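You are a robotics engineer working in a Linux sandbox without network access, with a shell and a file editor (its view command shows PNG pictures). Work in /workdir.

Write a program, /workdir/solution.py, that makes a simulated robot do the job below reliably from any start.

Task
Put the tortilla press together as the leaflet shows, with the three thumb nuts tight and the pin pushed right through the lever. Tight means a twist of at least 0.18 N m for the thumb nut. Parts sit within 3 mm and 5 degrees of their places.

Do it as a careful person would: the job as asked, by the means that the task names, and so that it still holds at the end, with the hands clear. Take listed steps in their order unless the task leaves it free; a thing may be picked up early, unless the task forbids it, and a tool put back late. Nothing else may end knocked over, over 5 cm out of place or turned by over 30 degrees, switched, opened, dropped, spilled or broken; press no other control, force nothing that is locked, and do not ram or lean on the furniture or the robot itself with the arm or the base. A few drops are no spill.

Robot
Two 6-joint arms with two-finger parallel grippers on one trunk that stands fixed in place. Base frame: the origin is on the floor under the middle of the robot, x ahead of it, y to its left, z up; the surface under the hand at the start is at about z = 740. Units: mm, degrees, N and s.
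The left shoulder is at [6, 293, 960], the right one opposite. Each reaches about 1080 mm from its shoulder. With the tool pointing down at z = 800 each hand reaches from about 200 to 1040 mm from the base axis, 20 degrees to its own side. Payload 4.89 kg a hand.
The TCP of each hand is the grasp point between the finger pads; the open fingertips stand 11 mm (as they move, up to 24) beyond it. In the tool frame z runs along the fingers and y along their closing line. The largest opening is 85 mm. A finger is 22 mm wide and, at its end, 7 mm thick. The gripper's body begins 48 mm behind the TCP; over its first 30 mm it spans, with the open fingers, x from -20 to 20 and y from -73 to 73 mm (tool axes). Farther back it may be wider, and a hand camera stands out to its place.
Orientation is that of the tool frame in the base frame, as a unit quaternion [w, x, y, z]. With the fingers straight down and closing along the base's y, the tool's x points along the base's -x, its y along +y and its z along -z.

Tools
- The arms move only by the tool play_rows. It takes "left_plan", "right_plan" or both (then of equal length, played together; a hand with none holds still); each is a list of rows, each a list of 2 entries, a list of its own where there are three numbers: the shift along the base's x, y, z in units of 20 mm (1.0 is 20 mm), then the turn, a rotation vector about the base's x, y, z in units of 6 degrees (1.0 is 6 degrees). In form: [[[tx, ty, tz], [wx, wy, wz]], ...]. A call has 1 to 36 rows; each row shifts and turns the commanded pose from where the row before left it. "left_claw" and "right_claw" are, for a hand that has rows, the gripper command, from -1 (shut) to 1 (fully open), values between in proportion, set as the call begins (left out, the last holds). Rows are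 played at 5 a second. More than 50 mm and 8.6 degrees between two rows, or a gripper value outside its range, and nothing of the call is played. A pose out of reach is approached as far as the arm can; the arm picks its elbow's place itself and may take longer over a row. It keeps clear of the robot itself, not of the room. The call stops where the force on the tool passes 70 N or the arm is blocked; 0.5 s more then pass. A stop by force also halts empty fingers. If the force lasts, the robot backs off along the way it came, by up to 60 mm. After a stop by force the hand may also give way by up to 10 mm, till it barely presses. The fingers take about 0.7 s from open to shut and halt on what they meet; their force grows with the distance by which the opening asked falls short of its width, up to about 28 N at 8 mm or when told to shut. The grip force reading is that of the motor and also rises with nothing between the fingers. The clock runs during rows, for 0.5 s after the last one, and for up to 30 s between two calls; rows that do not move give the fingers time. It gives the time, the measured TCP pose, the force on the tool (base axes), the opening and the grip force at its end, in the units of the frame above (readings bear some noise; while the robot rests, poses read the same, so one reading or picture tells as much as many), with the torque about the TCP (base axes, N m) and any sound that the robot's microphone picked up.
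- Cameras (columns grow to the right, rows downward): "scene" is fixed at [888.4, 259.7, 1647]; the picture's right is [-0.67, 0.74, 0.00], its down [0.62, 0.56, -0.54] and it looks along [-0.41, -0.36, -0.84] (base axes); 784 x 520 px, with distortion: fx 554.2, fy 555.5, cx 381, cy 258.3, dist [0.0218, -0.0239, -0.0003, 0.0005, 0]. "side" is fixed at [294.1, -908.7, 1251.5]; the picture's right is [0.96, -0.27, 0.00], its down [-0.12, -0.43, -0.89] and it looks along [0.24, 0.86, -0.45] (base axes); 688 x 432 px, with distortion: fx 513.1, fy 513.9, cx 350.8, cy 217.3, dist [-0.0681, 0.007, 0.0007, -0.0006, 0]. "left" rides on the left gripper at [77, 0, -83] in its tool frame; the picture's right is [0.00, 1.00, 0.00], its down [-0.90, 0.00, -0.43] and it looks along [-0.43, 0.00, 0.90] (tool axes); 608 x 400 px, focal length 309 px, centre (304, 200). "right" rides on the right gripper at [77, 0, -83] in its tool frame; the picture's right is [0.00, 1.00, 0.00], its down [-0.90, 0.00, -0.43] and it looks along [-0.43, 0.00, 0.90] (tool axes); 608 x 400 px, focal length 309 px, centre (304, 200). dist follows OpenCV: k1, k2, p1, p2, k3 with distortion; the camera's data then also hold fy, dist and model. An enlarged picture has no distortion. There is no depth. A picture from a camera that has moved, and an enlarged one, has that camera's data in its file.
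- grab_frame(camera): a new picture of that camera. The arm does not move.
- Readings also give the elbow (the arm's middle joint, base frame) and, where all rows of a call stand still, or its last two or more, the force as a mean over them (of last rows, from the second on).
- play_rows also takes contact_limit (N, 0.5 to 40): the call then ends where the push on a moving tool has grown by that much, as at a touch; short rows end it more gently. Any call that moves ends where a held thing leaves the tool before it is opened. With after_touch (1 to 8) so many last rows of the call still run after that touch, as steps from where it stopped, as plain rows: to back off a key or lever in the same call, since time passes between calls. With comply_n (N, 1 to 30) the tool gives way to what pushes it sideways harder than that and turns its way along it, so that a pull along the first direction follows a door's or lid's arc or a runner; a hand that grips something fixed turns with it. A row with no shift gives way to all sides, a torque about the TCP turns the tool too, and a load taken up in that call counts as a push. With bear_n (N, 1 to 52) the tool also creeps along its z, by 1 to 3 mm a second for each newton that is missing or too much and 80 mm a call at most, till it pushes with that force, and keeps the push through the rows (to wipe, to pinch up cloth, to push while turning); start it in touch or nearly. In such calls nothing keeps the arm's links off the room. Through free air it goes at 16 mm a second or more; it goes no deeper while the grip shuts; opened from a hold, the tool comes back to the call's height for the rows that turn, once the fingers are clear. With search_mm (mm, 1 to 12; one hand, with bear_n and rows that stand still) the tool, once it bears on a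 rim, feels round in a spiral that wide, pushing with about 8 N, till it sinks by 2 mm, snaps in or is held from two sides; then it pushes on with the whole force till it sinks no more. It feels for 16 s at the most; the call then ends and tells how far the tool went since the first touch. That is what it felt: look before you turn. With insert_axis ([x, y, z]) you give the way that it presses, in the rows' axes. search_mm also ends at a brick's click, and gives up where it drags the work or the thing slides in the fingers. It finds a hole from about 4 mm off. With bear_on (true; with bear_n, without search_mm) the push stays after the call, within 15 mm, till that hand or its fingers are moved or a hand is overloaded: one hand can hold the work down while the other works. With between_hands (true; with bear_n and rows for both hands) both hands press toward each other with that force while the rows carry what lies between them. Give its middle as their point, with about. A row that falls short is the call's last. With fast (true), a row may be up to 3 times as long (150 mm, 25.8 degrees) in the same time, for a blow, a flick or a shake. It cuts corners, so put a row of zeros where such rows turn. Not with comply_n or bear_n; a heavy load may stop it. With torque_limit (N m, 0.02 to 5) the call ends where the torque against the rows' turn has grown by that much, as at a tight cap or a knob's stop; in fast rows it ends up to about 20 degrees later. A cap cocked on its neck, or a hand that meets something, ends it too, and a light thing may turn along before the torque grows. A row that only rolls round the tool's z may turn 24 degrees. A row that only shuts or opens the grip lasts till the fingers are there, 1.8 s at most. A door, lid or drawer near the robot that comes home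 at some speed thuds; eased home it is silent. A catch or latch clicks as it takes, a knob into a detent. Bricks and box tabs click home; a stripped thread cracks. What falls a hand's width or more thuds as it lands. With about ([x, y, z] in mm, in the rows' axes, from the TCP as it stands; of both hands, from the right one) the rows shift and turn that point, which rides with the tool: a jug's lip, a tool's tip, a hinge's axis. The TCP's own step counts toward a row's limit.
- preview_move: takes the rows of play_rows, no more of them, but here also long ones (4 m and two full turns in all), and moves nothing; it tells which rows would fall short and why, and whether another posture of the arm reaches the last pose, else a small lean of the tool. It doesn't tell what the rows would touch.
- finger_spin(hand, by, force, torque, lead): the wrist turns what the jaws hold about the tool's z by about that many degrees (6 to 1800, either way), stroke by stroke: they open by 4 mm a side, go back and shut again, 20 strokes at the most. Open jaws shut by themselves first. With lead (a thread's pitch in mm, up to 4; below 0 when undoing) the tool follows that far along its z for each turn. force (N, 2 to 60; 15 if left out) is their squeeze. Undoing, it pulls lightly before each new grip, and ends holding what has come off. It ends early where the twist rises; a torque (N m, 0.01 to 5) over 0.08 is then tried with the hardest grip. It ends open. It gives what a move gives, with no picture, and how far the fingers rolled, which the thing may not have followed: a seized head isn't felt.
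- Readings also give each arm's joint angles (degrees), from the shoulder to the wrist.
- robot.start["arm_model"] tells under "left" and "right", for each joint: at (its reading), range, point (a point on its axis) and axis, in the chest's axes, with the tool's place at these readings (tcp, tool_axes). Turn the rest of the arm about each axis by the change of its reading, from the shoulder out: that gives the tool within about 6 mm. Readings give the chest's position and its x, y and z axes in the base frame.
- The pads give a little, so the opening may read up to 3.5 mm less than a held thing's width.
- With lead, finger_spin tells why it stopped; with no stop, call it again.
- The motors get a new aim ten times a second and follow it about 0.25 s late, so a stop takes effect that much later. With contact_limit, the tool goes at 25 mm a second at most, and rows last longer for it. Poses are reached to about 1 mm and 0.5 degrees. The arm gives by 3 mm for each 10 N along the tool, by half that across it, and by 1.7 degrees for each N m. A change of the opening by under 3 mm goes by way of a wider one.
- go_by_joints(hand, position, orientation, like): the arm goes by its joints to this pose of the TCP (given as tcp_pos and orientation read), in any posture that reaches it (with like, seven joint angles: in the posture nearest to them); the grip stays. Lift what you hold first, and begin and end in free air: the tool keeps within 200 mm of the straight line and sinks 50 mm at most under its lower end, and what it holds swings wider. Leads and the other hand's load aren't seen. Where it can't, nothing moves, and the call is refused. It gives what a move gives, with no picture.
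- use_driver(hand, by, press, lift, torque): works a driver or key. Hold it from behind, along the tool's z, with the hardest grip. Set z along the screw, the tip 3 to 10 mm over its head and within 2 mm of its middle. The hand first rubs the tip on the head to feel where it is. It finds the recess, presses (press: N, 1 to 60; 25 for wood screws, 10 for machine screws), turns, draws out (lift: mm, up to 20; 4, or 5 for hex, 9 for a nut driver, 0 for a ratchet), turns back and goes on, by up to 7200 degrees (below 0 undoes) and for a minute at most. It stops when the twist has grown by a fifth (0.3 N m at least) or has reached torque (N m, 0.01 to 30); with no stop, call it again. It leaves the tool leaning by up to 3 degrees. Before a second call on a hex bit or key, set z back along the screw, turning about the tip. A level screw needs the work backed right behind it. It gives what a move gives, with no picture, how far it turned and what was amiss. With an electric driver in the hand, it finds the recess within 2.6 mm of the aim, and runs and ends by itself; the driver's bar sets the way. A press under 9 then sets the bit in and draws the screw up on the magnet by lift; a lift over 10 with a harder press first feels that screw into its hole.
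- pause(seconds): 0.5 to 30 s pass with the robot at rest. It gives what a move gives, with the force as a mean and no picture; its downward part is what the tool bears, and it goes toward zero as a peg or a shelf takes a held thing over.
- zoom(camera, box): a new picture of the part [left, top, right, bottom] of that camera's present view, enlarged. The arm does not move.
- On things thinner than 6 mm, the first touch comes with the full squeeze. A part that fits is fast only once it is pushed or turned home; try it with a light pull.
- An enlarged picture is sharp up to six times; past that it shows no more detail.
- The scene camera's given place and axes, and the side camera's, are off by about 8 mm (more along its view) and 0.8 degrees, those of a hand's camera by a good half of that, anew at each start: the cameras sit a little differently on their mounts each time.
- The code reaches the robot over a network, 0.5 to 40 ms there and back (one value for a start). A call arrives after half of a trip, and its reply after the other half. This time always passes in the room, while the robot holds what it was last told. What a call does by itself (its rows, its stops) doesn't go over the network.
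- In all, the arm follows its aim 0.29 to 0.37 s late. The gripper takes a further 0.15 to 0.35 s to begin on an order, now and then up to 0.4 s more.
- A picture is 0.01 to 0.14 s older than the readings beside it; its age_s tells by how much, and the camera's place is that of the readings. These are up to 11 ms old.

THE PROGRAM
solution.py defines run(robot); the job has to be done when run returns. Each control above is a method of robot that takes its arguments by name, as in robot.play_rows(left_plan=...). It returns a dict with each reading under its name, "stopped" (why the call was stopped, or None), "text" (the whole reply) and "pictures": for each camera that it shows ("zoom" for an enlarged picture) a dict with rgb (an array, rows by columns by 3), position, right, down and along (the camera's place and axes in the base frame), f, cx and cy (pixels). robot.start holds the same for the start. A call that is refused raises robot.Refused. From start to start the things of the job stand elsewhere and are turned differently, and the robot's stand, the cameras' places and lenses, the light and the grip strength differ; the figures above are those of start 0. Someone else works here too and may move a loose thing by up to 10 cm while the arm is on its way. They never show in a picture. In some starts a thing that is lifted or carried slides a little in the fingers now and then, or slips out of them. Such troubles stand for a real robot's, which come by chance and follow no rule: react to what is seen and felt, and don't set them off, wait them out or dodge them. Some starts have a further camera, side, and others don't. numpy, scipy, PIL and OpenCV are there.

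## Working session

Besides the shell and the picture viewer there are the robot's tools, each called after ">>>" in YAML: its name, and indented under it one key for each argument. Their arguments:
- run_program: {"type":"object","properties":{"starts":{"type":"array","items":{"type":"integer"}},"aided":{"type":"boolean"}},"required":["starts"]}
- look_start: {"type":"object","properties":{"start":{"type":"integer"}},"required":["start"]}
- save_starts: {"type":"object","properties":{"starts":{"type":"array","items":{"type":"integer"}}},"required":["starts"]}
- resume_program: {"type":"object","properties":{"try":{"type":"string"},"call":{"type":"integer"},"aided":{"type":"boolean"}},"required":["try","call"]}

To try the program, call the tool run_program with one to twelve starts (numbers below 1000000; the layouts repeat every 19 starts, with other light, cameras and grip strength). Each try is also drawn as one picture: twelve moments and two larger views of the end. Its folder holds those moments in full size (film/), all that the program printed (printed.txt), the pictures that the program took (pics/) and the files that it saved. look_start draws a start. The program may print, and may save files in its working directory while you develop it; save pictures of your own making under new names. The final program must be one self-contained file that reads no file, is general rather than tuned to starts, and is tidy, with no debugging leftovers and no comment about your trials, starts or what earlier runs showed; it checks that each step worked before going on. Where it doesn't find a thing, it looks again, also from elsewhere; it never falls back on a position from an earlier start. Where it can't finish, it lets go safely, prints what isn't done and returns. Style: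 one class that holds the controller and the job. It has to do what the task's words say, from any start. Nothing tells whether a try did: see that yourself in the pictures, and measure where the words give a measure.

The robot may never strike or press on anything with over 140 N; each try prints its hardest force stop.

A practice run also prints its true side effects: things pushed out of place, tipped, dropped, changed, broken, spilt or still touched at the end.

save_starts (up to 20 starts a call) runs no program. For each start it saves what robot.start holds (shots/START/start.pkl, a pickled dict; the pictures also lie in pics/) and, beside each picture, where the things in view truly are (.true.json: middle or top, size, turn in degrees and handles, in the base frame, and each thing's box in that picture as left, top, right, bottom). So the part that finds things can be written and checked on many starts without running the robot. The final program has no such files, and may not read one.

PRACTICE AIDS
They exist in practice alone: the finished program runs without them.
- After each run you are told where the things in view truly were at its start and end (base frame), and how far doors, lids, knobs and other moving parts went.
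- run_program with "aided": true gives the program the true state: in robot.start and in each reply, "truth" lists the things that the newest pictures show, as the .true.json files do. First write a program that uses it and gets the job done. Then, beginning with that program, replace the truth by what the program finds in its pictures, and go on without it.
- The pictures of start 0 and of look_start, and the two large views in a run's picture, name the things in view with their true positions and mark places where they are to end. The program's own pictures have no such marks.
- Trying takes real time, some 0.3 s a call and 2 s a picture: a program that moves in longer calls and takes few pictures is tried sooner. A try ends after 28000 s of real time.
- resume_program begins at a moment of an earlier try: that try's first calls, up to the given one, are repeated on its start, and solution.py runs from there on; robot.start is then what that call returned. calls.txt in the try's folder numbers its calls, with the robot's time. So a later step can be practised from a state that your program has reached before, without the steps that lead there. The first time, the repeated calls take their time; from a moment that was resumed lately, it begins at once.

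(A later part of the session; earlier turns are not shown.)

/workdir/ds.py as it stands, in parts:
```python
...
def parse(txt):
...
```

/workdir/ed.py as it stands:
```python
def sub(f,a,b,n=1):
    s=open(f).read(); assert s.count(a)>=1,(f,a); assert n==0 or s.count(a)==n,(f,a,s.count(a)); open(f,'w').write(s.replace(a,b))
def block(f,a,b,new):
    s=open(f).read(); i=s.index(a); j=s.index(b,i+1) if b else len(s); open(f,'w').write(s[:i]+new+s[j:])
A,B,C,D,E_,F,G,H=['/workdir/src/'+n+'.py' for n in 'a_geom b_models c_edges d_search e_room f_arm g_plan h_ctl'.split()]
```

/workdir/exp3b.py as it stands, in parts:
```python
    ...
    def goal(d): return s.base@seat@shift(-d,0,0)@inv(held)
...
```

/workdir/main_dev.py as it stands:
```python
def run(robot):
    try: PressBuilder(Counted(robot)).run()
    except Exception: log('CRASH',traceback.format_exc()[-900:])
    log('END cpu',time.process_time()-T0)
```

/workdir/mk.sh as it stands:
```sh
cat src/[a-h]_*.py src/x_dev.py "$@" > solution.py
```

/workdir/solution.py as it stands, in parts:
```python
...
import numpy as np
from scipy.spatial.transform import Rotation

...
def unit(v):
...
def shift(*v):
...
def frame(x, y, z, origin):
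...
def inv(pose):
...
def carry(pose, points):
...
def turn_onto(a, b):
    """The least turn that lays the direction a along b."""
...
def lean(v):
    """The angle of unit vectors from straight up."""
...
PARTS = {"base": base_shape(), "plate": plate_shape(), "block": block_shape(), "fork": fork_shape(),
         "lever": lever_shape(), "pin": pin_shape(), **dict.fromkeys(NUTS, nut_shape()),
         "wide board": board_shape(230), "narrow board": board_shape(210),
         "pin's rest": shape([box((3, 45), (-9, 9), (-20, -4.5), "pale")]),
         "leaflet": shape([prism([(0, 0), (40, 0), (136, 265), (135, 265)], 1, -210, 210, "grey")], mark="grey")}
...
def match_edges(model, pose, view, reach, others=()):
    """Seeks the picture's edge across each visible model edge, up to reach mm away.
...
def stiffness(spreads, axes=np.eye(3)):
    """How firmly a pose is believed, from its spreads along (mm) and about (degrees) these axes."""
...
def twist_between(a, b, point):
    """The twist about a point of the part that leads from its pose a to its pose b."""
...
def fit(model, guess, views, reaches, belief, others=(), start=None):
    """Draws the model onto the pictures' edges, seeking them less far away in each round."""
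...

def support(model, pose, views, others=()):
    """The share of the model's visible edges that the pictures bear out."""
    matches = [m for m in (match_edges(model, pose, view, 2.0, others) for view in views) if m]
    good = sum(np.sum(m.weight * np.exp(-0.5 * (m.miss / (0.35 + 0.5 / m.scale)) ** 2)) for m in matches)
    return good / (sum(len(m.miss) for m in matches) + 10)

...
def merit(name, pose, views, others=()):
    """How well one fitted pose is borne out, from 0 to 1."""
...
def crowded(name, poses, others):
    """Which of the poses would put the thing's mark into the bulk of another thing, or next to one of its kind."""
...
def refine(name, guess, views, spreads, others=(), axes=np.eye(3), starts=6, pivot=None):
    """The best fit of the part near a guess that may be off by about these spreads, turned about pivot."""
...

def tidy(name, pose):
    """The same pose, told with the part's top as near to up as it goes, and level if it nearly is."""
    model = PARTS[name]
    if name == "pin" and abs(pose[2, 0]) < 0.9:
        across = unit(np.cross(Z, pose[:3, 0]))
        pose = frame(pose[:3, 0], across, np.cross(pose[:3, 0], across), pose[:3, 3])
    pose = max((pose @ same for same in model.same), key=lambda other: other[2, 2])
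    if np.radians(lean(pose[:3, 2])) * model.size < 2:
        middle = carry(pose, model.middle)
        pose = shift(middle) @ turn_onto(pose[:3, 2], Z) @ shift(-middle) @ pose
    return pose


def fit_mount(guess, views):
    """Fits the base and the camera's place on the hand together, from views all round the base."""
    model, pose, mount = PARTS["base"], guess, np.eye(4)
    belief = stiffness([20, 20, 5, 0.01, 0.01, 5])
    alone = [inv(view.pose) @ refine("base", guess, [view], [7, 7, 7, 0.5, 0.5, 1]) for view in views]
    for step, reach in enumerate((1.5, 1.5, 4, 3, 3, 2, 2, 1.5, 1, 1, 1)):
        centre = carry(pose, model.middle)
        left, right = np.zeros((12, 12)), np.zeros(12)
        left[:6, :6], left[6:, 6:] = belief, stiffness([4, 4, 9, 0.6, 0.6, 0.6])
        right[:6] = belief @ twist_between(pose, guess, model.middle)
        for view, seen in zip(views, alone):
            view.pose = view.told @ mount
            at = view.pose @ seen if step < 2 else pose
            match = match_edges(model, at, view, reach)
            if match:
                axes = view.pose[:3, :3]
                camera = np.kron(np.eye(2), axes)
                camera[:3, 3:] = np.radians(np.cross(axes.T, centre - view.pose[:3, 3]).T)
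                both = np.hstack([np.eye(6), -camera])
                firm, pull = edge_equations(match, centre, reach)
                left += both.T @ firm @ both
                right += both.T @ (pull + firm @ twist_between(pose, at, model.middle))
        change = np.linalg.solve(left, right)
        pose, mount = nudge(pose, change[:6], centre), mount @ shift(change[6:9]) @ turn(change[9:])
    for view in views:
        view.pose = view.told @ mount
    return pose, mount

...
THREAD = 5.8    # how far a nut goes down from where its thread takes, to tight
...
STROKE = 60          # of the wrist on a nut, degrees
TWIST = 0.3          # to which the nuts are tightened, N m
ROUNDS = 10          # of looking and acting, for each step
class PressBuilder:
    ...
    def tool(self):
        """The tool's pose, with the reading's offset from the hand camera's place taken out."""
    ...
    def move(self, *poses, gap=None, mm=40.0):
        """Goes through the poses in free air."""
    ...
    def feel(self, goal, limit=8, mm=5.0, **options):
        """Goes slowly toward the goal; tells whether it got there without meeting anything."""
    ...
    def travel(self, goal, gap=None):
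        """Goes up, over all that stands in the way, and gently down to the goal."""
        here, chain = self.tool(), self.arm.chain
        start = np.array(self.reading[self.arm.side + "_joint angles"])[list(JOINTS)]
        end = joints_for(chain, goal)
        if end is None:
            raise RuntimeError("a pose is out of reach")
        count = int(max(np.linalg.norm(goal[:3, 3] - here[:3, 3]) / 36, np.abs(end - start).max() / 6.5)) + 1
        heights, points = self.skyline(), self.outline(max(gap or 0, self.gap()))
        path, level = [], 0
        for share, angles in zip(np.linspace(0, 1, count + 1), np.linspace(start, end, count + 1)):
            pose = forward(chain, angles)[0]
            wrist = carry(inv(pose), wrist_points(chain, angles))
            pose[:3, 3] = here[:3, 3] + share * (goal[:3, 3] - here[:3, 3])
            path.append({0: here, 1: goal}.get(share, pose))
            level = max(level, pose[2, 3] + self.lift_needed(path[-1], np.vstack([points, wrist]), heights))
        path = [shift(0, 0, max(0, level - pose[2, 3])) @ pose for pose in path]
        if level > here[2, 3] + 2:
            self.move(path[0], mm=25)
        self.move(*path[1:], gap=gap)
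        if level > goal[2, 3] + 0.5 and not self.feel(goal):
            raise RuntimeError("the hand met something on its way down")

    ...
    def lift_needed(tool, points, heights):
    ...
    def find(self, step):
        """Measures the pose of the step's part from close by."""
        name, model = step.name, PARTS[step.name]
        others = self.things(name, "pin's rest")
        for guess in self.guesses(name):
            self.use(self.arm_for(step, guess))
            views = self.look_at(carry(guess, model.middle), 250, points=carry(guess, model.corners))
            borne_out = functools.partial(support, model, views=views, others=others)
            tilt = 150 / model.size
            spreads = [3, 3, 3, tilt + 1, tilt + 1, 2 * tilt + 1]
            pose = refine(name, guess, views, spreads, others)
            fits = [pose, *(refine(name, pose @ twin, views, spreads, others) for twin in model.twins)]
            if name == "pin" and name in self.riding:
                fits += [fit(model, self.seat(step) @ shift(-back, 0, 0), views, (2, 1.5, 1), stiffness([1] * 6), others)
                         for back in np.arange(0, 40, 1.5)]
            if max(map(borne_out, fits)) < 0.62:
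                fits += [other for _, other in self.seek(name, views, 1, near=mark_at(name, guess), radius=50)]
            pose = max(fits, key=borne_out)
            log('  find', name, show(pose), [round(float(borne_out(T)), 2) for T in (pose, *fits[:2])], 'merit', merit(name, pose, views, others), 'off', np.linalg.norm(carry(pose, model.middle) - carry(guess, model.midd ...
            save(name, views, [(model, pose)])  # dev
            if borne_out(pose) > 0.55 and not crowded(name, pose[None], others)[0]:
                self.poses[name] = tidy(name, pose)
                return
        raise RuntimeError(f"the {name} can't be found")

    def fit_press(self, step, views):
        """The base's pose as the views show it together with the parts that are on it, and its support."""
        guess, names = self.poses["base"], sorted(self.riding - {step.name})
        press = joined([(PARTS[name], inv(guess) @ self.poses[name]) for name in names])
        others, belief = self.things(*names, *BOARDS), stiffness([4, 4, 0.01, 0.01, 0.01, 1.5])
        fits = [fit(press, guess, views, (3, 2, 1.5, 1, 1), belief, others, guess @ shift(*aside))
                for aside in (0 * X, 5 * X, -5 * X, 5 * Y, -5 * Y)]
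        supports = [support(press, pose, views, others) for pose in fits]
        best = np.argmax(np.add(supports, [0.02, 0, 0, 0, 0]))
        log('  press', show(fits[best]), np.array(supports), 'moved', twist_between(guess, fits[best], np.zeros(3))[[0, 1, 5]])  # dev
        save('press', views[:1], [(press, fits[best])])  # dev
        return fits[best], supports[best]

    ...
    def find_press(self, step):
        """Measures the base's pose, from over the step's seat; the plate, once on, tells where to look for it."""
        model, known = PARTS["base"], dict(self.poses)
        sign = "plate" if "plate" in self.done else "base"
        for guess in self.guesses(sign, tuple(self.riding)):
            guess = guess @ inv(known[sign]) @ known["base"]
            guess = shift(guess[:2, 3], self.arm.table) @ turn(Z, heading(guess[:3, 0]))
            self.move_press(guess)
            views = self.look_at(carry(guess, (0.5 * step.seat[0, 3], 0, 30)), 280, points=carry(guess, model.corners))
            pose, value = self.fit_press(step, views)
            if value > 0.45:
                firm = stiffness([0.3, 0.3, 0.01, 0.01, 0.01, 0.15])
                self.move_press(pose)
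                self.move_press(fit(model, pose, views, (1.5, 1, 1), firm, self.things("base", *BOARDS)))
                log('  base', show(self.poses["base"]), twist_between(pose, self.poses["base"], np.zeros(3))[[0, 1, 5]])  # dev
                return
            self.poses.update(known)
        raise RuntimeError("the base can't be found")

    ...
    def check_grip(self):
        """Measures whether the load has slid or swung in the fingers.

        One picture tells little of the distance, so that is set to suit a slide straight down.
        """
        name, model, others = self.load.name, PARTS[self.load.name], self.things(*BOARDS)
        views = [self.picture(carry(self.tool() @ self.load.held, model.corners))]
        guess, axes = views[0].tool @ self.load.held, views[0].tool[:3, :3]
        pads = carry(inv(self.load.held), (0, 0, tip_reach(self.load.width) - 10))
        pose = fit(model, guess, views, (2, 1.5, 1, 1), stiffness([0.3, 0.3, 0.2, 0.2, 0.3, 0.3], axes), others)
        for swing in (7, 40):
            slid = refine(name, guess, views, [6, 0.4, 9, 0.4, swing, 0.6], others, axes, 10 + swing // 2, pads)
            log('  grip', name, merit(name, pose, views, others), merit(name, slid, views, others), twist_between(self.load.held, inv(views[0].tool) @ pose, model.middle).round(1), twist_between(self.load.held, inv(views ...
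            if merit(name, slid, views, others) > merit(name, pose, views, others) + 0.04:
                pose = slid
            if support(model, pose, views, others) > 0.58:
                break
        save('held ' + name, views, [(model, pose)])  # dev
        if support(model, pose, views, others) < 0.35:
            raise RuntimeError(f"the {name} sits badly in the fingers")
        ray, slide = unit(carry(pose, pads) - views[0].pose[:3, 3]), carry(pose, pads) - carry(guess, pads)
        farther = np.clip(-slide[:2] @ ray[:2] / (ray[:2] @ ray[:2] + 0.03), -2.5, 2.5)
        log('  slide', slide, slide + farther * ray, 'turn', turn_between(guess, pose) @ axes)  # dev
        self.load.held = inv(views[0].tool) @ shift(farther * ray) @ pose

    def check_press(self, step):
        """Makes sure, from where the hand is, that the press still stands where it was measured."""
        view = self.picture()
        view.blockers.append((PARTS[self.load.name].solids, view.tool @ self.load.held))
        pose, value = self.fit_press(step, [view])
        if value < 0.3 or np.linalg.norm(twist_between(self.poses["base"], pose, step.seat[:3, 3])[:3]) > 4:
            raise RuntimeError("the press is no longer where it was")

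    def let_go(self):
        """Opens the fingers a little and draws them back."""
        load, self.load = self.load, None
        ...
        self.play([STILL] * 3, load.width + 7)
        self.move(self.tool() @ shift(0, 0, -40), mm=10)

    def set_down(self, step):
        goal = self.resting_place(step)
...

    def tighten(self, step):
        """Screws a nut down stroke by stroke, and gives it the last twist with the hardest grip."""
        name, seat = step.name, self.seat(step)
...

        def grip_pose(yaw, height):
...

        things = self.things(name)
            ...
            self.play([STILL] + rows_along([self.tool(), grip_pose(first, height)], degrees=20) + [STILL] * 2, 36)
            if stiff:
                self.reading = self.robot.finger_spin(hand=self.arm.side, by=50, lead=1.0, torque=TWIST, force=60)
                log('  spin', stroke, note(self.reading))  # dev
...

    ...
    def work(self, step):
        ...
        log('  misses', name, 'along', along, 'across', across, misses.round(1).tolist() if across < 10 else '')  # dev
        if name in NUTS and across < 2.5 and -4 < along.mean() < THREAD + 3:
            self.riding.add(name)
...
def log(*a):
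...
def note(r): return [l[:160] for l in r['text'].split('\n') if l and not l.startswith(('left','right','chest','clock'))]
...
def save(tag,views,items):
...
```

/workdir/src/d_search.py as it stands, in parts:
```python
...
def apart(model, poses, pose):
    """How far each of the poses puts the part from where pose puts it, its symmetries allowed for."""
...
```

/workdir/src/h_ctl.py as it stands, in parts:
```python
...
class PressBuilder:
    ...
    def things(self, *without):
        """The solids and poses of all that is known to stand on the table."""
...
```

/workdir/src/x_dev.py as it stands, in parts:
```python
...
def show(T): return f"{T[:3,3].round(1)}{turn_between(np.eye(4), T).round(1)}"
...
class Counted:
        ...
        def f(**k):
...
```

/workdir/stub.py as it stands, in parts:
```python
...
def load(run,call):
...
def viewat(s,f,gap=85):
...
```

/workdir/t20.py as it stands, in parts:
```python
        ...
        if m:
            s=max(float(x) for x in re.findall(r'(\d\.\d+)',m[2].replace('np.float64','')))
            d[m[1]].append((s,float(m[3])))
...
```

```bash
cd /workdir; rm -rf src_old; cp -r src src_old; cat > p1.py <<'EOF'
from ed import *
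# --- support / evidence
block(C,'def support(',None,'''def count_edges(model, pose, views, others, long=np.inf):
    """How many of the model's visible edge points the pictures bear out, and how many there are.

    The points of an edge that has more than long of them count for less.
    """
    good = count = 0
    for match in filter(None, (match_edges(model, pose, view, 2.0, others) for view in views)):
        share = np.maximum(1, np.bincount(match.line)[match.line] / long) ** -0.5
        good += np.sum(share * match.weight * np.exp(-0.5 * (match.miss / (0.35 + 0.5 / match.scale)) ** 2))
        count += share.sum()
    return good, count


def support(model, pose, views, others=(), long=np.inf):
    """The share of the model's visible edges that the pictures bear out."""
    good, count = count_edges(model, pose, views, others, long)
    return good / (count + 10)


def evidence(model, pose, views, others=()):
    """Ranks poses of one part: the more of the pictures' edges a pose explains, the better."""
    good, count = count_edges(model, pose, views, others)
    return good - 0.3 * count

''')
# --- levelling
block(D,'def tidy(','def fit_mount','''def righted(model, pose, up):
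    """The pose turned about the part's middle till this direction points straight up."""
    middle = carry(pose, model.middle)
    return shift(middle) @ turn_onto(up, Z) @ shift(-middle) @ pose


def at_rest(model, pose):
    """The pose turned into the nearest of the ways in which the part can rest."""
    ups = [(pose @ same)[:3, :3] @ up for same in model.same for up in model.ups]
    return righted(model, pose, min(ups, key=lean))


def tidy(name, pose):
    """The same pose, told with the part's top as near to up as it goes, and level if it nearly is."""
    model = PARTS[name]
    if name == "pin" and abs(pose[2, 0]) < 0.9:
        across = unit(np.cross(Z, pose[:3, 0]))
        pose = frame(pose[:3, 0], across, np.cross(pose[:3, 0], across), pose[:3, 3])
    pose = max((pose @ same for same in model.same), key=lambda other: other[2, 2])
    return righted(model, pose, pose[:3, 2]) if np.radians(lean(pose[:3, 2])) * model.size < 2 else pose


''')
# --- travel
sub(H,'''        path, level = [], 0
''','''        path, levels = [], []
''')
sub(H,'''            level = max(level, pose[2, 3] + self.lift_needed(path[-1], np.vstack([points, wrist]), heights))
        path = [shift(0, 0, max(0, level - pose[2, 3])) @ pose for pose in path]
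        if level > here[2, 3] + 2:
            self.move(path[0], mm=25)
        self.move(*path[1:], gap=gap)
        if level > goal[2, 3] + 0.5 and not self.feel(goal):
''','''            levels.append(pose[2, 3] + self.lift_needed(path[-1], np.vstack([points, wrist]), heights))
        levels = maximum_filter1d(levels, 3)
        path = [shift(0, 0, max(0, level - pose[2, 3])) @ pose for level, pose in zip(levels, path)]
        if levels[0] > here[2, 3] + 2:
            self.move(path[0], mm=20)
        self.move(*path[1:], gap=gap, mm=20 if self.load else 40)
        if levels[-1] > goal[2, 3] + 0.5 and not self.feel(goal):
''')
sub(A,'''from scipy.spatial''','''from scipy.ndimage import maximum_filter1d
from scipy.spatial''')
# --- find
sub(H,'''            fits = [pose, *(refine(name, pose @ twin, views, spreads, others) for twin in model.twins)]
''','''            rivals = (at_rest(model, pose), *(pose @ twin for twin in model.twins))
            fits = [pose, *(refine(name, rival, views, spreads, others) for rival in rivals)]
''')
sub(H,'''            pose = max(fits, key=borne_out)
''','''            pose = max(fits, key=lambda other: evidence(model, other, views, others))
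''')
sub(H,'''(pose, *fits[:2])], 'merit\'''','''(pose, *fits[:3])], [round(evidence(model, T, views, others)) for T in (pose, *fits[:3])], 'merit\'''')
sub(H,'''            if borne_out(pose) > 0.55 and not crowded(name, pose[None], others)[0]:
''','''            alike = name in self.riding or merit(name, pose, views, others) > 0.5
            if borne_out(pose) > 0.55 and alike and not crowded(name, pose[None], others)[0]:
''')
# --- press
sub(H,'''    def fit_press(self, step, views):
        """The base's pose as the views show it together with the parts that are on it, and its support."""
''','''    def fit_press(self, step, views, trust):
        """The base's pose as the views show it together with the parts that are on it, and its support.

        A pose aside of the known one has to be better by trust.
        """
''')
sub(H,'[0.02, 0, 0, 0, 0]','[trust, 0, 0, 0, 0]')
sub(H,'self.fit_press(step, views)','self.fit_press(step, views, 0.02)')
sub(H,'self.fit_press(step, [view])','self.fit_press(step, [view], 0.12)')
# --- check_grip
block(H,'        pose = fit(model, guess, views, (2, 1.5, 1, 1), stiffness([0.3, 0.3, 0.2','        ray, slide = unit(','''        borne_out = functools.partial(support, model, views=views, others=others, long=4)
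        down, firm = unit(axes[2, 1] * axes[:, 1] - Z), stiffness([0.3, 0.3, 0.2, 0.2, 0.3, 0.3], axes)
        pose = max((fit(model, shift(slide * down) @ guess, views, (1.5, 1), firm, others) for slide in range(-3, 27)),
                   key=borne_out)
        log('  grip', name, borne_out(pose), twist_between(self.load.held, inv(views[0].tool) @ pose, model.middle).round(1))  # dev
        for swing in (7, 40):
            if borne_out(pose) < 0.56:
                swung = refine(name, guess, views, [6, 0.4, 9, 0.4, swing, 0.6], others, axes, 10 + swing // 2, pads)
                log('  swung', name, borne_out(swung), twist_between(self.load.held, inv(views[0].tool) @ swung, model.middle).round(1))  # dev
                if borne_out(swung) > borne_out(pose) + 0.12:
                    pose = swung
        save('held ' + name, views, [(model, pose)])  # dev
        if borne_out(pose) < 0.35:
            raise RuntimeError(f"the {name} sits badly in the fingers")
''')
# --- tighten
sub(H,'TWIST = 0.3          # to which the nuts are tightened, N m','TWISTS = (0.3, 0.26, 0.22)      # N m; a nut gets the first of these that the grip can give')
block(H,'            if stiff:\n','        self.move(self.tool() @ shift(0, 0, -40), mm=10)\n\n    # ----','''            if stiff and any(self.twist_to(twist, grip_pose(first, height)) for twist in TWISTS):
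                self.tight.add(name)
                break
''')
sub(H,'''    def tighten(self, step):''','''    def twist_to(self, twist, grip):
        """Turns a nut on with the hardest grip; tells whether it got this tight. If not, the hand goes back to grip."""
        self.reading = self.robot.finger_spin(hand=self.arm.side, by=50, lead=1.0, torque=twist, force=60)
        log('  spin', twist, note(self.reading))  # dev
        if "torque asked for" in (self.reading["stopped"] or ""):
            return True
        self.move(grip, gap=36)
        return False

    def tighten(self, step):''')
sub(H,'''        """Screws a nut down stroke by stroke, and gives it the last twist with the hardest grip."""''','''        """Screws a nut down stroke by stroke till it is tight."""''')
sub(H,'''across < 2.5 and -4 < along.mean() < THREAD + 3:''','''across < 2.5 and -4 < along.min() and along.max() < THREAD + 3:''')
EOF
python3 p1.py && sh mk.sh main_dev.py && python3 -c "import ast;ast.parse(open('solution.py').read())"; cat ds.py; grep -h "spin" runs/026_start56*/log.txt | head -5 | cut -c1-600;  grep -h "spin" runs/027*/log.txt | head -8 | cut -c1-600
```

```text
exec(open('stub.py').read())
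import re
def parse(txt):
    a,b=re.findall(r'\[([-\d\. ]+)\]',txt)[:2]; return shift(np.array(a.split(),float))@turn(np.array(b.split(),float))
def dataset(key,pat='025'):
    out=[]
    for d in sorted(glob.glob(f'/workdir/runs/{pat}*')):
        run=os.path.basename(d); P=pics(run); s=load(run,min(int(f.split('_')[-1][:-4]) for f in glob.glob(d+'/state_*')))
        L=open(d+'/log.txt').read().split('\n'); last=None
        for l in L:
            m=re.match(r'\[(\d+)\]\s+(find|before) (.*?) [\[\d]',l)
            if not m or key not in m[3]: continue
            k=int(m[1])
            if m[2]=='find': last=(k,parse(l[m.end()-1:]))
            elif last and k-last[0]<6 and last[1][2,3]<775:
                ks=[c for c in P if c<=last[0]][-2:]+[k]; best=None
                for arm in s.arms:
                    s.arm=arm; vs=[viewat(s,P[c],g) for c,g in zip(ks,(85,85,PARTS[m[3]].grips[0][2]+12))]
                    v=support(PARTS[m[3]],last[1],vs[:2])
                    if best is None or v>best[0]: best=(v,vs)
                for v in best[1]: del v.paints,v.edges
                out.append((last[1],best[1]))
    return out
def optimise(make,p,data,steps=(0.4,0.2,0.1)):
    w=stiffness([3]*6); poses=[T for T,_ in data]
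    def score(p):
        M=make(**p); Ts=[fit(M,T,vs,(1.5,1),w) for T,(_,vs) in zip(poses,data)]
        return np.mean([support(M,T,vs) for T,(_,vs) in zip(Ts,data)]),Ts
    best,poses=score(p); print(best,flush=True)
    for st in steps:
        for k in p:
            for d in (st,-st):
                while True:
                    q={**p,k:round(p[k]+d,2)}; v,Ts=score(q)
                    if v>best+1e-4: best,p,poses=v,q,Ts
                    else: break
        print(round(best,3),p,flush=True)
    M=make(**p)
    for T,(_,vs) in zip(poses,data): print(show(T),'2v',twist_between(T,fit(M,T,vs[:2],(1.5,1,1),w),M.middle).round(1),'1v',twist_between(T,fit(M,T,vs[2:],(1.5,1,1),w),M.middle).round(1))
    return p
[231]   spin 36 ['fingers rolled: 50.0', 'strokes: 1']
[235]   spin 37 ['fingers rolled: 50.0', 'strokes: 1']
[239]   spin 38 ['fingers rolled: 50.0', 'strokes: 1']
[243]   spin 39 ['fingers rolled: 50.0', 'strokes: 1']
[247]   spin 40 ['fingers rolled: 50.0', 'strokes: 1']
[247] spin 0 0.3 51.5 [504.96   2.58 824.96] gap 42.3 grip 0.0 T [-0.03, 0.0, -0.01] F [0.3, 0.4, 0.2] None
[249] spin 0 0.26 91.5 [504.66   2.78 824.96] gap 42.1 grip 0.0 T [0.02, -0.02, 0.01] F [-0.2, 0.8, 1.0] the twist at the wrist rose to the torque asked for
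[251] spin 0 0.22 93.3 [504.36   2.18 824.16] gap 41.8 grip 0.1 T [0.0, 0.01, 0.03] F [0.2, 0.8, 0.4] the twist at the wrist rose to the torque asked for
[253] spin -2.5 0.3 51.7 [504.26   2.18 822.26] gap 42.4 grip 0.1 T [-0.02, 0.02, 0.01] F [0.1, 0.4, 0.1] None
[255] spin -2.5 0.35 51.4 [504.46   2.08 821.66] gap 42.7 grip 0.0 T [0.04, 0.01, 0.0] F [0.5, 1.0, -0.9] None
[257] spin -4.5 0.3 51.5 [504.16   2.18 820.16] gap 42.1 grip 0.2 T [-0.04, 0.02, 0.0] F [-0.4, -0.3, 0.3] None
[259] spin -4.5 0.4 51.7 [504.16   1.78 820.56] gap 42.1 grip 0.0 T [0.0, 0.01, 0.0] F [-0.6, -0.2, -0.1] None
```

```bash
cd /workdir; grep -h " find " runs/02[56]*/log.txt | sed 's/np.float64//g' | awk '{for(i=1;i<=NF;i++) if($i=="merit") m=$(i+1); n=$3; if($4=="nut") n="nut"; print n, m}' | sort | awk '{a[$1]=a[$1]" "$2} END{for(k in a) print k, substr(a[k],1,200)}'; cat > t27.py <<'EOF'
exec(open('ds.py').read())
out,finds=pickle.load(open('ds2.pkl','rb'))
sel=[f for f in finds if f[0].startswith('026') and (f[0][-2:] in('72','50','52','46'))]
for run,st,k,name,last,fs in sel[int(sys.argv[1])::2]:
    s=load(run,st); model=PARTS[name]; best=None
    for arm in s.arms:
        s.arm=arm; vs=[viewat(s,f) for f in fs]; v=support(model,last,vs)
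        if best is None or v>best[0]: best=(v,vs)
    views=best[1]; others=s.things(name,"pin's rest"); t=time.time()
    tilt=150/model.size; spreads=[3,3,3,tilt+1,tilt+1,2*tilt+1]
    rivals=(at_rest(model,last),*(last@tw for tw in model.twins))
    fits=[last,*(refine(name,r,views,spreads,others) for r in rivals)]
    ev=[evidence(model,T,views,others) for T in fits]; b=int(np.argmax(ev)); d=apart(model,fits[b][None],last)[0]
    if d>1.2: print(run[-2:],k,name,name in s.riding,'pick',b,'d %.1f'%d,np.round(ev),np.round([support(model,T,views,others) for T in fits],2),'merit %.2f'%merit(name,fits[b],views,others),show(last),show(fits[b]),flush=True)
EOF
(python3 t27.py 0 > t27a.out & python3 t27.py 1 > t27b.out; wait); cat t27a.out t27b.out | sort | sed 's/  */ /g'
```

```text
nut  0.18 0.26 0.26 0.27 0.29 0.29 0.3 0.31 0.32 0.32 0.32 0.34 0.35 0.36 0.37 0.37 0.38 0.38 0.39 0.39 0.39 0.39 0.4 0.4 0.4 0.44 0.44 0.44 0.45 0.46 0.48 0.54 0.64 0.64 0.69 0.72 0.73 0.73 0.73 0.74 0.7
block  0.63 0.78 0.79 0.79 0.79 0.8 0.8 0.82 0.83 0.83 0.84 0.84 0.84 0.85 0.85 0.85 0.85 0.85 0.85 0.86 0.86 0.86 0.86 0.86 0.86 0.86 0.87 0.87 0.87 0.87 0.88 0.88 0.88 0.88 0.88 0.88 0.89 0.9 0.9 0.9 0.9 
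plate  0.65 0.67 0.67 0.68 0.68 0.68 0.68 0.69 0.69 0.69 0.69 0.69 0.69 0.69 0.69 0.69 0.7 0.7 0.7 0.7 0.7 0.71 0.71 0.71 0.72 0.72 0.72 0.76 0.76 0.76 0.77 0.77 0.77 0.77 0.78 0.78 0.78 0.78 0.78 0.78 0.78
pin  0.4 0.41 0.42 0.43 0.43 0.43 0.44 0.44 0.44 0.45 0.45 0.45 0.46 0.46 0.46 0.46 0.46 0.46 0.47 0.47 0.47 0.47 0.47 0.48 0.48 0.48 0.49 0.49 0.49 0.5 0.53 0.53 0.53 0.53 0.54 0.54 0.54 0.54 0.54 0.55 0
lever  0.75 0.76 0.77 0.77 0.77 0.77 0.77 0.78 0.78 0.78 0.79 0.79 0.79 0.8 0.8 0.8 0.81 0.81 0.81 0.81 0.81 0.81 0.81 0.82 0.82 0.82 0.82 0.82 0.82 0.82 0.82 0.82 0.82 0.83 0.83 0.83 0.83 0.83 0.83 0.83 0.
fork  0.8 0.81 0.81 0.81 0.81 0.82 0.83 0.83 0.83 0.83 0.83 0.83 0.83 0.84 0.84 0.84 0.84 0.84 0.84 0.85 0.85 0.85 0.85 0.86 0.86 0.86 0.86 0.87 0.87 0.87 0.87 0.87 0.87 0.87 0.87 0.88 0.88 0.88 0.88 0.88 
50 446 third nut False pick 1 d 5.5 [ 27. 103. 24.] [0.54 0.84 0.39] merit 0.84 [484.1 124.2 785.4][-16. -12.2 100.1] [481.6 124.3 785.9][-1.1 -0.1 99.3]
50 471 third nut False pick 2 d 21.6 [ 27. 43. 101.] [0.4 0.46 0.86] merit 0.79 [479.5 124. 791.2][-163.2 -63. -16.9] [480.2 124. 786.5][-0.7 -0.5 38.6]
50 475 third nut False pick 1 d 7.6 [ 6. 48. 16.] [0.31 0.48 0.38] merit 0.53 [708.9 76.2 807.6][ 64.1 -130. -5.1] [707.4 75.6 807. ][ 100.4 -146.8 -4.5]
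50 482 third nut False pick 2 d 22.8 [18. 7. 22.] [0.7 0.49 0.67] merit 0.38 [ 813.1 -132.7 783.7][-29.9 68.3 -47. ] [ 818.3 -133.3 786.3][115.2 -56. -79.5]
50 514 third nut False pick 2 d 21.3 [31. 33. 98.] [0.43 0.43 0.85] merit 0.85 [707.4 75.6 806.5][ 13. -176.6 3. ] [707.3 75.5 802.2][ -0.1 -0.4 -171.9]
50 584 third nut False pick 1 d 8.0 [-10. 2. -7.] [0.23 0.3 0.18] merit 0.22 [ 904.2 -137.1 951.2][ 62.9 -78.4 53.9] [ 907.1 -140.8 946.7][ 55.5 -70.7 58.1]
50 609 third nut False pick 1 d 22.7 [10. 39. 5.] [0.34 0.5 0.31] merit 0.58 [705.2 82.5 820. ][-17.2 -25.9 -78.8] [706.3 77. 805.5][ -1.2 3.2 -82.3]
50 666 third nut False pick 1 d 4.6 [ 42. 106. 34.] [0.57 0.89 0.44] merit 0.86 [481.8 125.7 786.8][ 0.1 -17.4 97.1] [480.3 124. 786.4][ 0.3 0.1 98.8]
50 686 third nut False pick 1 d 9.8 [29. 39. 23.] [0.54 0.67 0.55] merit 0.39 [852.6 -76.3 848.8][-118.8 16.2 -125.2] [852.5 -69.4 851.2][-119. -1.7 -130.8]
50 746 third nut False pick 2 d 22.6 [16. 13. 16.] [0.6 0.56 0.55] merit 0.36 [ 892.7 -140.2 928.4][-124.5 -34.2 -112.3] [ 892.9 -143.9 927.5][ -9.1 -97.7 22.5]
50 755 third nut False pick 1 d 9.0 [4. 7. 2.] [0.32 0.35 0.29] merit 0.34 [ 910.1 -140. 964.7][-130.7 -74.4 -69.6] [ 912.2 -139.6 962.7][-88.1 -77.8 -70.9]
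52 105 block False pick 2 d 67.5 [74. 5. 74.] [0.57 0.31 0.6 ] merit 0.65 [627.7 83.7 783.9][-29.7 63.1 -29.1] [632.4 77.3 774.2][ 81.3 37. 125.3]
72 154 first nut False pick 1 d 20.1 [ 9. 30. -4.] [0.34 0.45 0.27] merit 0.45 [ 467.2 -249.2 779.3][-20.2 -40.8 171.3] [ 469.3 -245.4 767.5][ 3.7 7.2 178.1]
72 166 first nut False pick 2 d 21.5 [ 84. 84. 108.] [0.73 0.74 0.71] merit 0.78 [ 430.5 -126.3 743.7][-0.1 0.5 93.1] [ 430.6 -126.3 748.2][-123.3 -130.5 3.8]
```

>>> run_program:
  starts: [56,59,68,72,50,58,61,64,65,66]

```text
start 56: the program ran to its end; ended at 1564 s after 629 calls; force stops 0; side effects: none; picture: runs/028_start56/film.png
truly, at the start (base frame, mm): tortilla press base middle [491.0, 25.0, 773.0], turned -94.0 degrees; pressing plate middle [454.0, 270.0, 774.0], turned -90.0 degrees; hinge block middle [616.0, 270.0, 754.0], turned -90.0 degrees; lever fork middle [667.0, -223.0, 788.0], turned -7.0 degrees; press lever middle [451.0, -383.0, 756.0], turned 127.0 degrees; lever pin middle [554.0, -186.0, 766.0], turned -179.0 degrees; thumb nut middle [466.0, -126.0, 756.0], turned -131.0 degrees; thumb nut middle [446.0, -238.0, 756.0], turned -115.0 degrees; thumb nut middle [322.0, -204.0, 748.0], turned -1.0 degrees; plain parts board middle [501.0, 270.0, 744.0], turned -90.0 degrees; press leaflet middle [818.0, 30.0, 873.0], turned -91.0 degrees; notched parts board middle [516.0, -224.0, 753.0], turned -89.0 degrees
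truly, at the end (base frame, mm): tortilla press base middle [488.0, 24.0, 773.0], turned -94.0 degrees; pressing plate middle [495.0, 24.0, 791.0], turned -94.0 degrees; hinge block middle [591.0, 17.0, 787.0], turned -94.0 degrees; lever fork middle [378.0, 31.0, 805.0], turned 86.0 degrees; press lever middle [490.0, 24.0, 829.0], turned -94.0 degrees; lever pin middle [377.0, 26.0, 828.0], turned 177.0 degrees; thumb nut middle [382.0, 91.0, 785.0], turned -113.0 degrees; thumb nut middle [601.0, 16.0, 801.0], turned -114.0 degrees; thumb nut middle [374.0, -29.0, 785.0], turned 36.0 degrees; plain parts board middle [501.0, 271.0, 744.0], turned -90.0 degrees; notched parts board middle [516.0, -224.0, 753.0], turned -89.0 degrees
Trouble: the plate slipped out of the fingers
The press is together.

start 59: the program ran to its end; ended at 1523 s after 613 calls; force stops 0; side effects: none; picture: runs/028_start59/film.png
truly, at the start (base frame, mm): tortilla press base middle [493.0, 16.0, 773.0], turned -91.0 degrees; pressing plate middle [447.0, 253.0, 774.0], turned -88.0 degrees; hinge block middle [609.0, 258.0, 754.0], turned -88.0 degrees; lever fork middle [616.0, -195.0, 788.0], turned -90.0 degrees; press lever middle [548.0, -396.0, 751.0], turned -100.0 degrees; lever pin middle [540.0, -183.0, 766.0], turned -180.0 degrees; thumb nut middle [494.0, -115.0, 756.0], turned 7.0 degrees; thumb nut middle [424.0, -234.0, 756.0], turned -105.0 degrees; thumb nut middle [358.0, -204.0, 756.0], turned -85.0 degrees; plain parts board middle [494.0, 254.0, 744.0], turned -88.0 degrees; notched parts board middle [501.0, -220.0, 753.0], turned -90.0 degrees; press leaflet middle [817.0, -36.0, 873.0], turned -99.0 degrees
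truly, at the end (base frame, mm): tortilla press base middle [489.0, 18.0, 773.0], turned -92.0 degrees; pressing plate middle [496.0, 18.0, 791.0], turned -92.0 degrees; hinge block middle [593.0, 16.0, 787.0], turned -92.0 degrees; lever fork middle [378.0, 21.0, 805.0], turned -92.0 degrees; press lever middle [491.0, 18.0, 829.0], turned -92.0 degrees; lever pin middle [378.0, 16.0, 828.0], turned 179.0 degrees; thumb nut middle [603.0, 15.0, 801.0], turned -21.0 degrees; thumb nut middle [381.0, 81.0, 785.0], turned -50.0 degrees; thumb nut middle [377.0, -39.0, 785.0], turned -50.0 degrees; plain parts board middle [494.0, 254.0, 744.0], turned -88.0 degrees; notched parts board middle [501.0, -220.0, 753.0], turned -90.0 degrees
The press is together.

start 68: the program ran to its end; ended at 1750 s after 699 calls; force stops 0; side effects: none; picture: runs/028_start68/film.png
truly, at the start (base frame, mm): tortilla press base middle [702.0, 61.0, 773.0], turned 94.0 degrees; pressing plate middle [604.0, 320.0, 774.0], turned -90.0 degrees; hinge block middle [766.0, 320.0, 754.0], turned -90.0 degrees; lever fork middle [764.0, -148.0, 788.0], turned -87.0 degrees; press lever middle [656.0, -267.0, 759.0], turned -87.0 degrees; lever pin middle [688.0, -140.0, 766.0], turned -177.0 degrees; thumb nut middle [600.0, -119.0, 756.0], turned 115.0 degrees; thumb nut middle [666.0, -217.0, 756.0], turned -51.0 degrees; thumb nut middle [493.0, -170.0, 756.0], turned -91.0 degrees; notched parts board middle [650.0, -179.0, 753.0], turned -87.0 degrees; plain parts board middle [651.0, 320.0, 744.0], turned -90.0 degrees; linen caddy middle [736.0, -250.0, 595.0], turned -90.0 degrees
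truly, at the end (base frame, mm): tortilla press base middle [700.0, 59.0, 773.0], turned 93.0 degrees; pressing plate middle [694.0, 59.0, 791.0], turned 93.0 degrees; hinge block middle [597.0, 54.0, 787.0], turned 93.0 degrees; lever fork middle [811.0, 64.0, 805.0], turned -87.0 degrees; press lever middle [699.0, 59.0, 829.0], turned 92.0 degrees; lever pin middle [811.0, 69.0, 828.0], turned 3.0 degrees; thumb nut middle [807.0, 125.0, 785.0], turned 42.0 degrees; thumb nut middle [587.0, 53.0, 801.0], turned -108.0 degrees; thumb nut middle [814.0, 5.0, 785.0], turned -46.0 degrees; plain parts board middle [651.0, 320.0, 744.0], turned -90.0 degrees
Trouble: the pin can't be gripped where it lies
Trouble: the pin can't be gripped where it lies
Trouble: the pin can't be gripped where it lies
Trouble: the pin can't be gripped where it lies
Trouble: the pin can't be gripped where it lies
The press is together.

start 72: the program ran to its end; ended at 1632 s after 670 calls; force stops 0; side effects: none; picture: runs/028_start72/film.png
truly, at the start (base frame, mm): tortilla press base middle [642.0, -62.0, 773.0], turned -94.0 degrees; pressing plate middle [538.0, 169.0, 774.0], turned -90.0 degrees; hinge block middle [699.0, 168.0, 754.0], turned -90.0 degrees; lever fork middle [817.0, -350.0, 785.0], turned -15.0 degrees; press lever middle [556.0, -439.0, 759.0], turned 77.0 degrees; lever pin middle [652.0, -294.0, 766.0], turned -177.0 degrees; thumb nut middle [474.0, -239.0, 756.0], turned 149.0 degrees; thumb nut middle [509.0, -338.0, 756.0], turned -177.0 degrees; thumb nut middle [428.0, -269.0, 748.0], turned -9.0 degrees; plain parts board middle [584.0, 169.0, 744.0], turned -90.0 degrees; press leaflet middle [932.0, -75.0,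 873.0], turned -93.0 degrees; notched parts board middle [615.0, -333.0, 753.0], turned -87.0 degrees
truly, at the end (base frame, mm): tortilla press base middle [638.0, -59.0, 773.0], turned -94.0 degrees; pressing plate middle [644.0, -61.0, 791.0], turned -94.0 degrees; hinge block middle [741.0, -68.0, 787.0], turned -94.0 degrees; lever fork middle [528.0, -50.0, 805.0], turned 86.0 degrees; press lever middle [640.0, -58.0, 829.0], turned -95.0 degrees; lever pin middle [528.0, -55.0, 828.0], turned 175.0 degrees; thumb nut middle [523.0, -110.0, 785.0], turned 178.0 degrees; thumb nut middle [751.0, -68.0, 801.0], turned -178.0 degrees; thumb nut middle [533.0, 9.0, 785.0], turned 30.0 degrees; notched parts board middle [614.0, -333.0, 753.0], turned -87.0 degrees
Trouble: the pin doesn't go home
The press is together.

start 50: the program ran to its end; ended at 1643 s after 701 calls; force stops 0; side effects: none; picture: runs/028_start50/film.png
truly, at the start (base frame, mm): tortilla press base middle [595.0, 71.0, 773.0], turned -88.0 degrees; pressing plate middle [549.0, 294.0, 774.0], turned -88.0 degrees; hinge block middle [710.0, 300.0, 754.0], turned -88.0 degrees; lever fork middle [718.0, -148.0, 788.0], turned -93.0 degrees; press lever middle [612.0, -279.0, 759.0], turned -79.0 degrees; lever pin middle [643.0, -132.0, 766.0], turned 177.0 degrees; thumb nut middle [570.0, -72.0, 756.0], turned -158.0 degrees; thumb nut middle [613.0, -207.0, 756.0], turned 27.0 degrees; thumb nut middle [460.0, -134.0, 756.0], turned -81.0 degrees; notched parts board middle [602.0, -167.0, 753.0], turned -93.0 degrees; plain parts board middle [595.0, 296.0, 744.0], turned -88.0 degrees; press leaflet middle [900.0, 9.0, 873.0], turned -91.0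 degrees
truly, at the end (base frame, mm): tortilla press base middle [596.0, 71.0, 773.0], turned -88.0 degrees; pressing plate middle [602.0, 71.0, 791.0], turned -88.0 degrees; hinge block middle [699.0, 76.0, 787.0], turned -88.0 degrees; lever fork middle [486.0, 67.0, 805.0], turned -88.0 degrees; press lever middle [597.0, 71.0, 829.0], turned -88.0 degrees; lever pin middle [485.0, 62.0, 828.0], turned -177.0 degrees; thumb nut middle [488.0, 7.0, 785.0], turned -113.0 degrees; thumb nut middle [709.0, 76.0, 801.0], turned 7.0 degrees; thumb nut middle [483.0, 127.0, 785.0], turned -70.0 degrees; plain parts board middle [595.0, 296.0, 744.0], turned -88.0 degrees
Trouble: the block is no longer where it was
Trouble: the second nut slipped out of the fingers
Trouble: the second nut slipped out of the fingers
The press is together.

start 58: the program ran to its end; ended at 1442 s after 601 calls; force stops 0; side effects: none; picture: runs/028_start58/film.png
truly, at the start (base frame, mm): tortilla press base middle [499.0, -22.0, 773.0], turned -91.0 degrees; pressing plate middle [429.0, 208.0, 774.0], turned -92.0 degrees; hinge block middle [591.0, 203.0, 754.0], turned -92.0 degrees; lever fork middle [620.0, -270.0, 788.0], turned -96.0 degrees; press lever middle [496.0, -371.0, 759.0], turned -96.0 degrees; lever pin middle [546.0, -250.0, 766.0], turned 174.0 degrees; thumb nut middle [476.0, -205.0, 756.0], turned 84.0 degrees; thumb nut middle [517.0, -321.0, 756.0], turned -80.0 degrees; thumb nut middle [420.0, -250.0, 756.0], turned 27.0 degrees; notched parts board middle [503.0, -283.0, 753.0], turned -96.0 degrees; plain parts board middle [476.0, 206.0, 744.0], turned -92.0 degrees; press leaflet middle [823.0, -67.0, 873.0],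 turned -99.0 degrees
truly, at the end (base frame, mm): tortilla press base middle [497.0, -23.0, 773.0], turned -91.0 degrees; pressing plate middle [503.0, -22.0, 791.0], turned -91.0 degrees; hinge block middle [600.0, -24.0, 787.0], turned -91.0 degrees; lever fork middle [386.0, -21.0, 805.0], turned -91.0 degrees; press lever middle [498.0, -23.0, 829.0], turned -91.0 degrees; lever pin middle [386.0, -26.0, 828.0], turned 179.0 degrees; thumb nut middle [385.0, -81.0, 785.0], turned 121.0 degrees; thumb nut middle [610.0, -24.0, 801.0], turned -120.0 degrees; thumb nut middle [387.0, 39.0, 785.0], turned 65.0 degrees; notched parts board middle [503.0, -283.0, 753.0], turned -96.0 degrees; plain parts board middle [476.0, 206.0, 744.0], turned -92.0 degrees
The press is together.

start 61: the program ran to its end; ended at 1414 s after 598 calls; force stops 0; side effects: none; picture: runs/028_start61/film.png
truly, at the start (base frame, mm): tortilla press base middle [629.0, 44.0, 773.0], turned -87.0 degrees; pressing plate middle [584.0, 263.0, 774.0], turned -90.0 degrees; hinge block middle [745.0, 263.0, 754.0], turned -90.0 degrees; lever fork middle [766.0, -146.0, 788.0], turned -74.0 degrees; press lever middle [653.0, -308.0, 759.0], turned -90.0 degrees; lever pin middle [690.0, -183.0, 766.0], turned -180.0 degrees; thumb nut middle [624.0, -137.0, 756.0], turned 48.0 degrees; thumb nut middle [647.0, -256.0, 756.0], turned -84.0 degrees; thumb nut middle [482.0, -177.0, 750.0], turned -37.0 degrees; notched parts board middle [651.0, -220.0, 753.0], turned -90.0 degrees; plain parts board middle [630.0, 263.0, 744.0], turned -90.0 degrees; linen caddy middle [736.0, -300.0, 595.0], turned -90.0 degrees; press leaflet middle [1007.0,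 -27.0, 873.0], turned -97.0 degrees
truly, at the end (base frame, mm): tortilla press base middle [627.0, 42.0, 773.0], turned -86.0 degrees; pressing plate middle [633.0, 42.0, 791.0], turned -86.0 degrees; hinge block middle [729.0, 50.0, 787.0], turned -86.0 degrees; lever fork middle [517.0, 35.0, 805.0], turned -86.0 degrees; press lever middle [628.0, 43.0, 829.0], turned -86.0 degrees; lever pin middle [517.0, 30.0, 828.0], turned -176.0 degrees; thumb nut middle [512.0, 95.0, 785.0], turned 99.0 degrees; thumb nut middle [740.0, 50.0, 801.0], turned -81.0 degrees; thumb nut middle [520.0, -25.0, 785.0], turned 9.0 degrees; plain parts board middle [630.0, 263.0, 744.0], turned -90.0 degrees; notched parts board middle [651.0, -220.0, 753.0], turned -90.0 degrees
The press is together.

start 64: the program ran to its end; ended at 1478 s after 606 calls; force stops 0; side effects: none; picture: runs/028_start64/film.png
truly, at the start (base frame, mm): tortilla press base middle [452.0, -2.0, 773.0], turned -91.0 degrees; pressing plate middle [454.0, 208.0, 774.0], turned -90.0 degrees; hinge block middle [649.0, 61.0, 751.0], turned -120.0 degrees; lever fork middle [617.0, -242.0, 788.0], turned -89.0 degrees; press lever middle [428.0, -362.0, 759.0], turned -85.0 degrees; lever pin middle [541.0, -231.0, 766.0], turned -179.0 degrees; thumb nut middle [496.0, -189.0, 756.0], turned -45.0 degrees; thumb nut middle [452.0, -296.0, 756.0], turned 158.0 degrees; thumb nut middle [380.0, -251.0, 756.0], turned 134.0 degrees; plain parts board middle [501.0, 208.0, 744.0], turned -90.0 degrees; notched parts board middle [502.0, -268.0, 753.0], turned -89.0 degrees; press leaflet middle [840.0, -37.0, 873.0], turned -91.0 degrees
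truly, at the end (base frame, mm): tortilla press base middle [449.0, -2.0, 773.0], turned -91.0 degrees; pressing plate middle [455.0, -2.0, 791.0], turned -91.0 degrees; hinge block middle [551.0, -4.0, 787.0], turned -91.0 degrees; lever fork middle [337.0, 1.0, 805.0], turned -91.0 degrees; press lever middle [448.0, -2.0, 829.0], turned -92.0 degrees; lever pin middle [337.0, -4.0, 828.0], turned 179.0 degrees; thumb nut middle [562.0, -4.0, 801.0], turned -53.0 degrees; thumb nut middle [340.0, 61.0, 785.0], turned -142.0 degrees; thumb nut middle [337.0, -59.0, 785.0], turned -173.0 degrees; notched parts board middle [502.0, -268.0, 753.0], turned -89.0 degrees; plain parts board middle [501.0, 208.0, 744.0], turned -90.0 degrees
The press is together.

start 65: the program ran to its end; ended at 1756 s after 708 calls; force stops 0; side effects: none; picture: runs/028_start65/film.png
truly, at the start (base frame, mm): tortilla press base middle [617.0, -71.0, 773.0], turned 87.0 degrees; pressing plate middle [554.0, 170.0, 774.0], turned -90.0 degrees; hinge block middle [716.0, 170.0, 754.0], turned -90.0 degrees; lever fork middle [708.0, -258.0, 788.0], turned -87.0 degrees; press lever middle [549.0, -449.0, 754.0], turned -100.0 degrees; lever pin middle [648.0, -279.0, 766.0], turned 177.0 degrees; thumb nut middle [550.0, -251.0, 756.0], turned 56.0 degrees; thumb nut middle [534.0, -335.0, 756.0], turned 113.0 degrees; thumb nut middle [472.0, -296.0, 756.0], turned 105.0 degrees; plain parts board middle [601.0, 170.0, 744.0], turned -90.0 degrees; notched parts board middle [606.0, -314.0, 753.0], turned -93.0 degrees
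truly, at the end (base frame, mm): tortilla press base middle [615.0, -71.0, 773.0], turned 87.0 degrees; pressing plate middle [609.0, -70.0, 791.0], turned 87.0 degrees; hinge block middle [513.0, -65.0, 787.0], turned 87.0 degrees; lever fork middle [725.0, -77.0, 805.0], turned -93.0 degrees; press lever middle [612.0, -70.0, 829.0], turned 87.0 degrees; lever pin middle [648.0, -279.0, 766.0], turned 177.0 degrees; thumb nut middle [722.0, -137.0, 785.0], turned 92.0 degrees; thumb nut middle [502.0, -65.0, 801.0], turned 94.0 degrees; thumb nut middle [728.0, -17.0, 785.0], turned 151.0 degrees; notched parts board middle [606.0, -314.0, 753.0], turned -93.0 degrees
Trouble: the pin can't be gripped where it lies
Trouble: the pin can't be gripped where it lies
Trouble: the pin can't be gripped where it lies
Trouble: the pin can't be gripped where it lies
Trouble: the pin can't be gripped where it lies
Trouble: the pin can't be gripped where it lies
Trouble: the pin can't be gripped where it lies
Trouble: the pin can't be gripped where it lies
Trouble: the pin can't be gripped where it lies
Not done, or not made sure of: lever, pin.

start 66: the program ran to its end; ended at 1515 s after 643 calls; force stops 0; side effects: none; picture: runs/028_start66/film.png
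truly, at the start (base frame, mm): tortilla press base middle [619.0, 76.0, 773.0], turned -89.0 degrees; pressing plate middle [494.0, 301.0, 774.0], turned -87.0 degrees; hinge block middle [655.0, 311.0, 754.0], turned -87.0 degrees; lever fork middle [692.0, -233.0, 788.0], turned 72.0 degrees; press lever middle [533.0, -362.0, 755.0], turned -116.0 degrees; lever pin middle [593.0, -140.0, 766.0], turned -174.0 degrees; thumb nut middle [516.0, -110.0, 756.0], turned 96.0 degrees; thumb nut middle [545.0, -217.0, 756.0], turned 145.0 degrees; thumb nut middle [416.0, -179.0, 756.0], turned 63.0 degrees; notched parts board middle [558.0, -181.0, 753.0], turned -84.0 degrees; plain parts board middle [540.0, 304.0, 744.0], turned -87.0 degrees
truly, at the end (base frame, mm): tortilla press base middle [617.0, 77.0, 773.0], turned -89.0 degrees; pressing plate middle [623.0, 76.0, 791.0], turned -89.0 degrees; hinge block middle [720.0, 78.0, 787.0], turned -89.0 degrees; lever fork middle [507.0, 74.0, 805.0], turned 91.0 degrees; press lever middle [619.0, 76.0, 829.0], turned -89.0 degrees; lever pin middle [508.0, 69.0, 828.0], turned -179.0 degrees; thumb nut middle [505.0, 135.0, 785.0], turned 128.0 degrees; thumb nut middle [731.0, 79.0, 801.0], turned 122.0 degrees; thumb nut middle [508.0, 15.0, 785.0], turned 95.0 degrees; plain parts board middle [541.0, 304.0, 744.0], turned -87.0 degrees; notched parts board middle [558.0, -181.0, 753.0], turned -84.0 degrees
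Trouble: the first nut is no longer where it was
The press is together.
```

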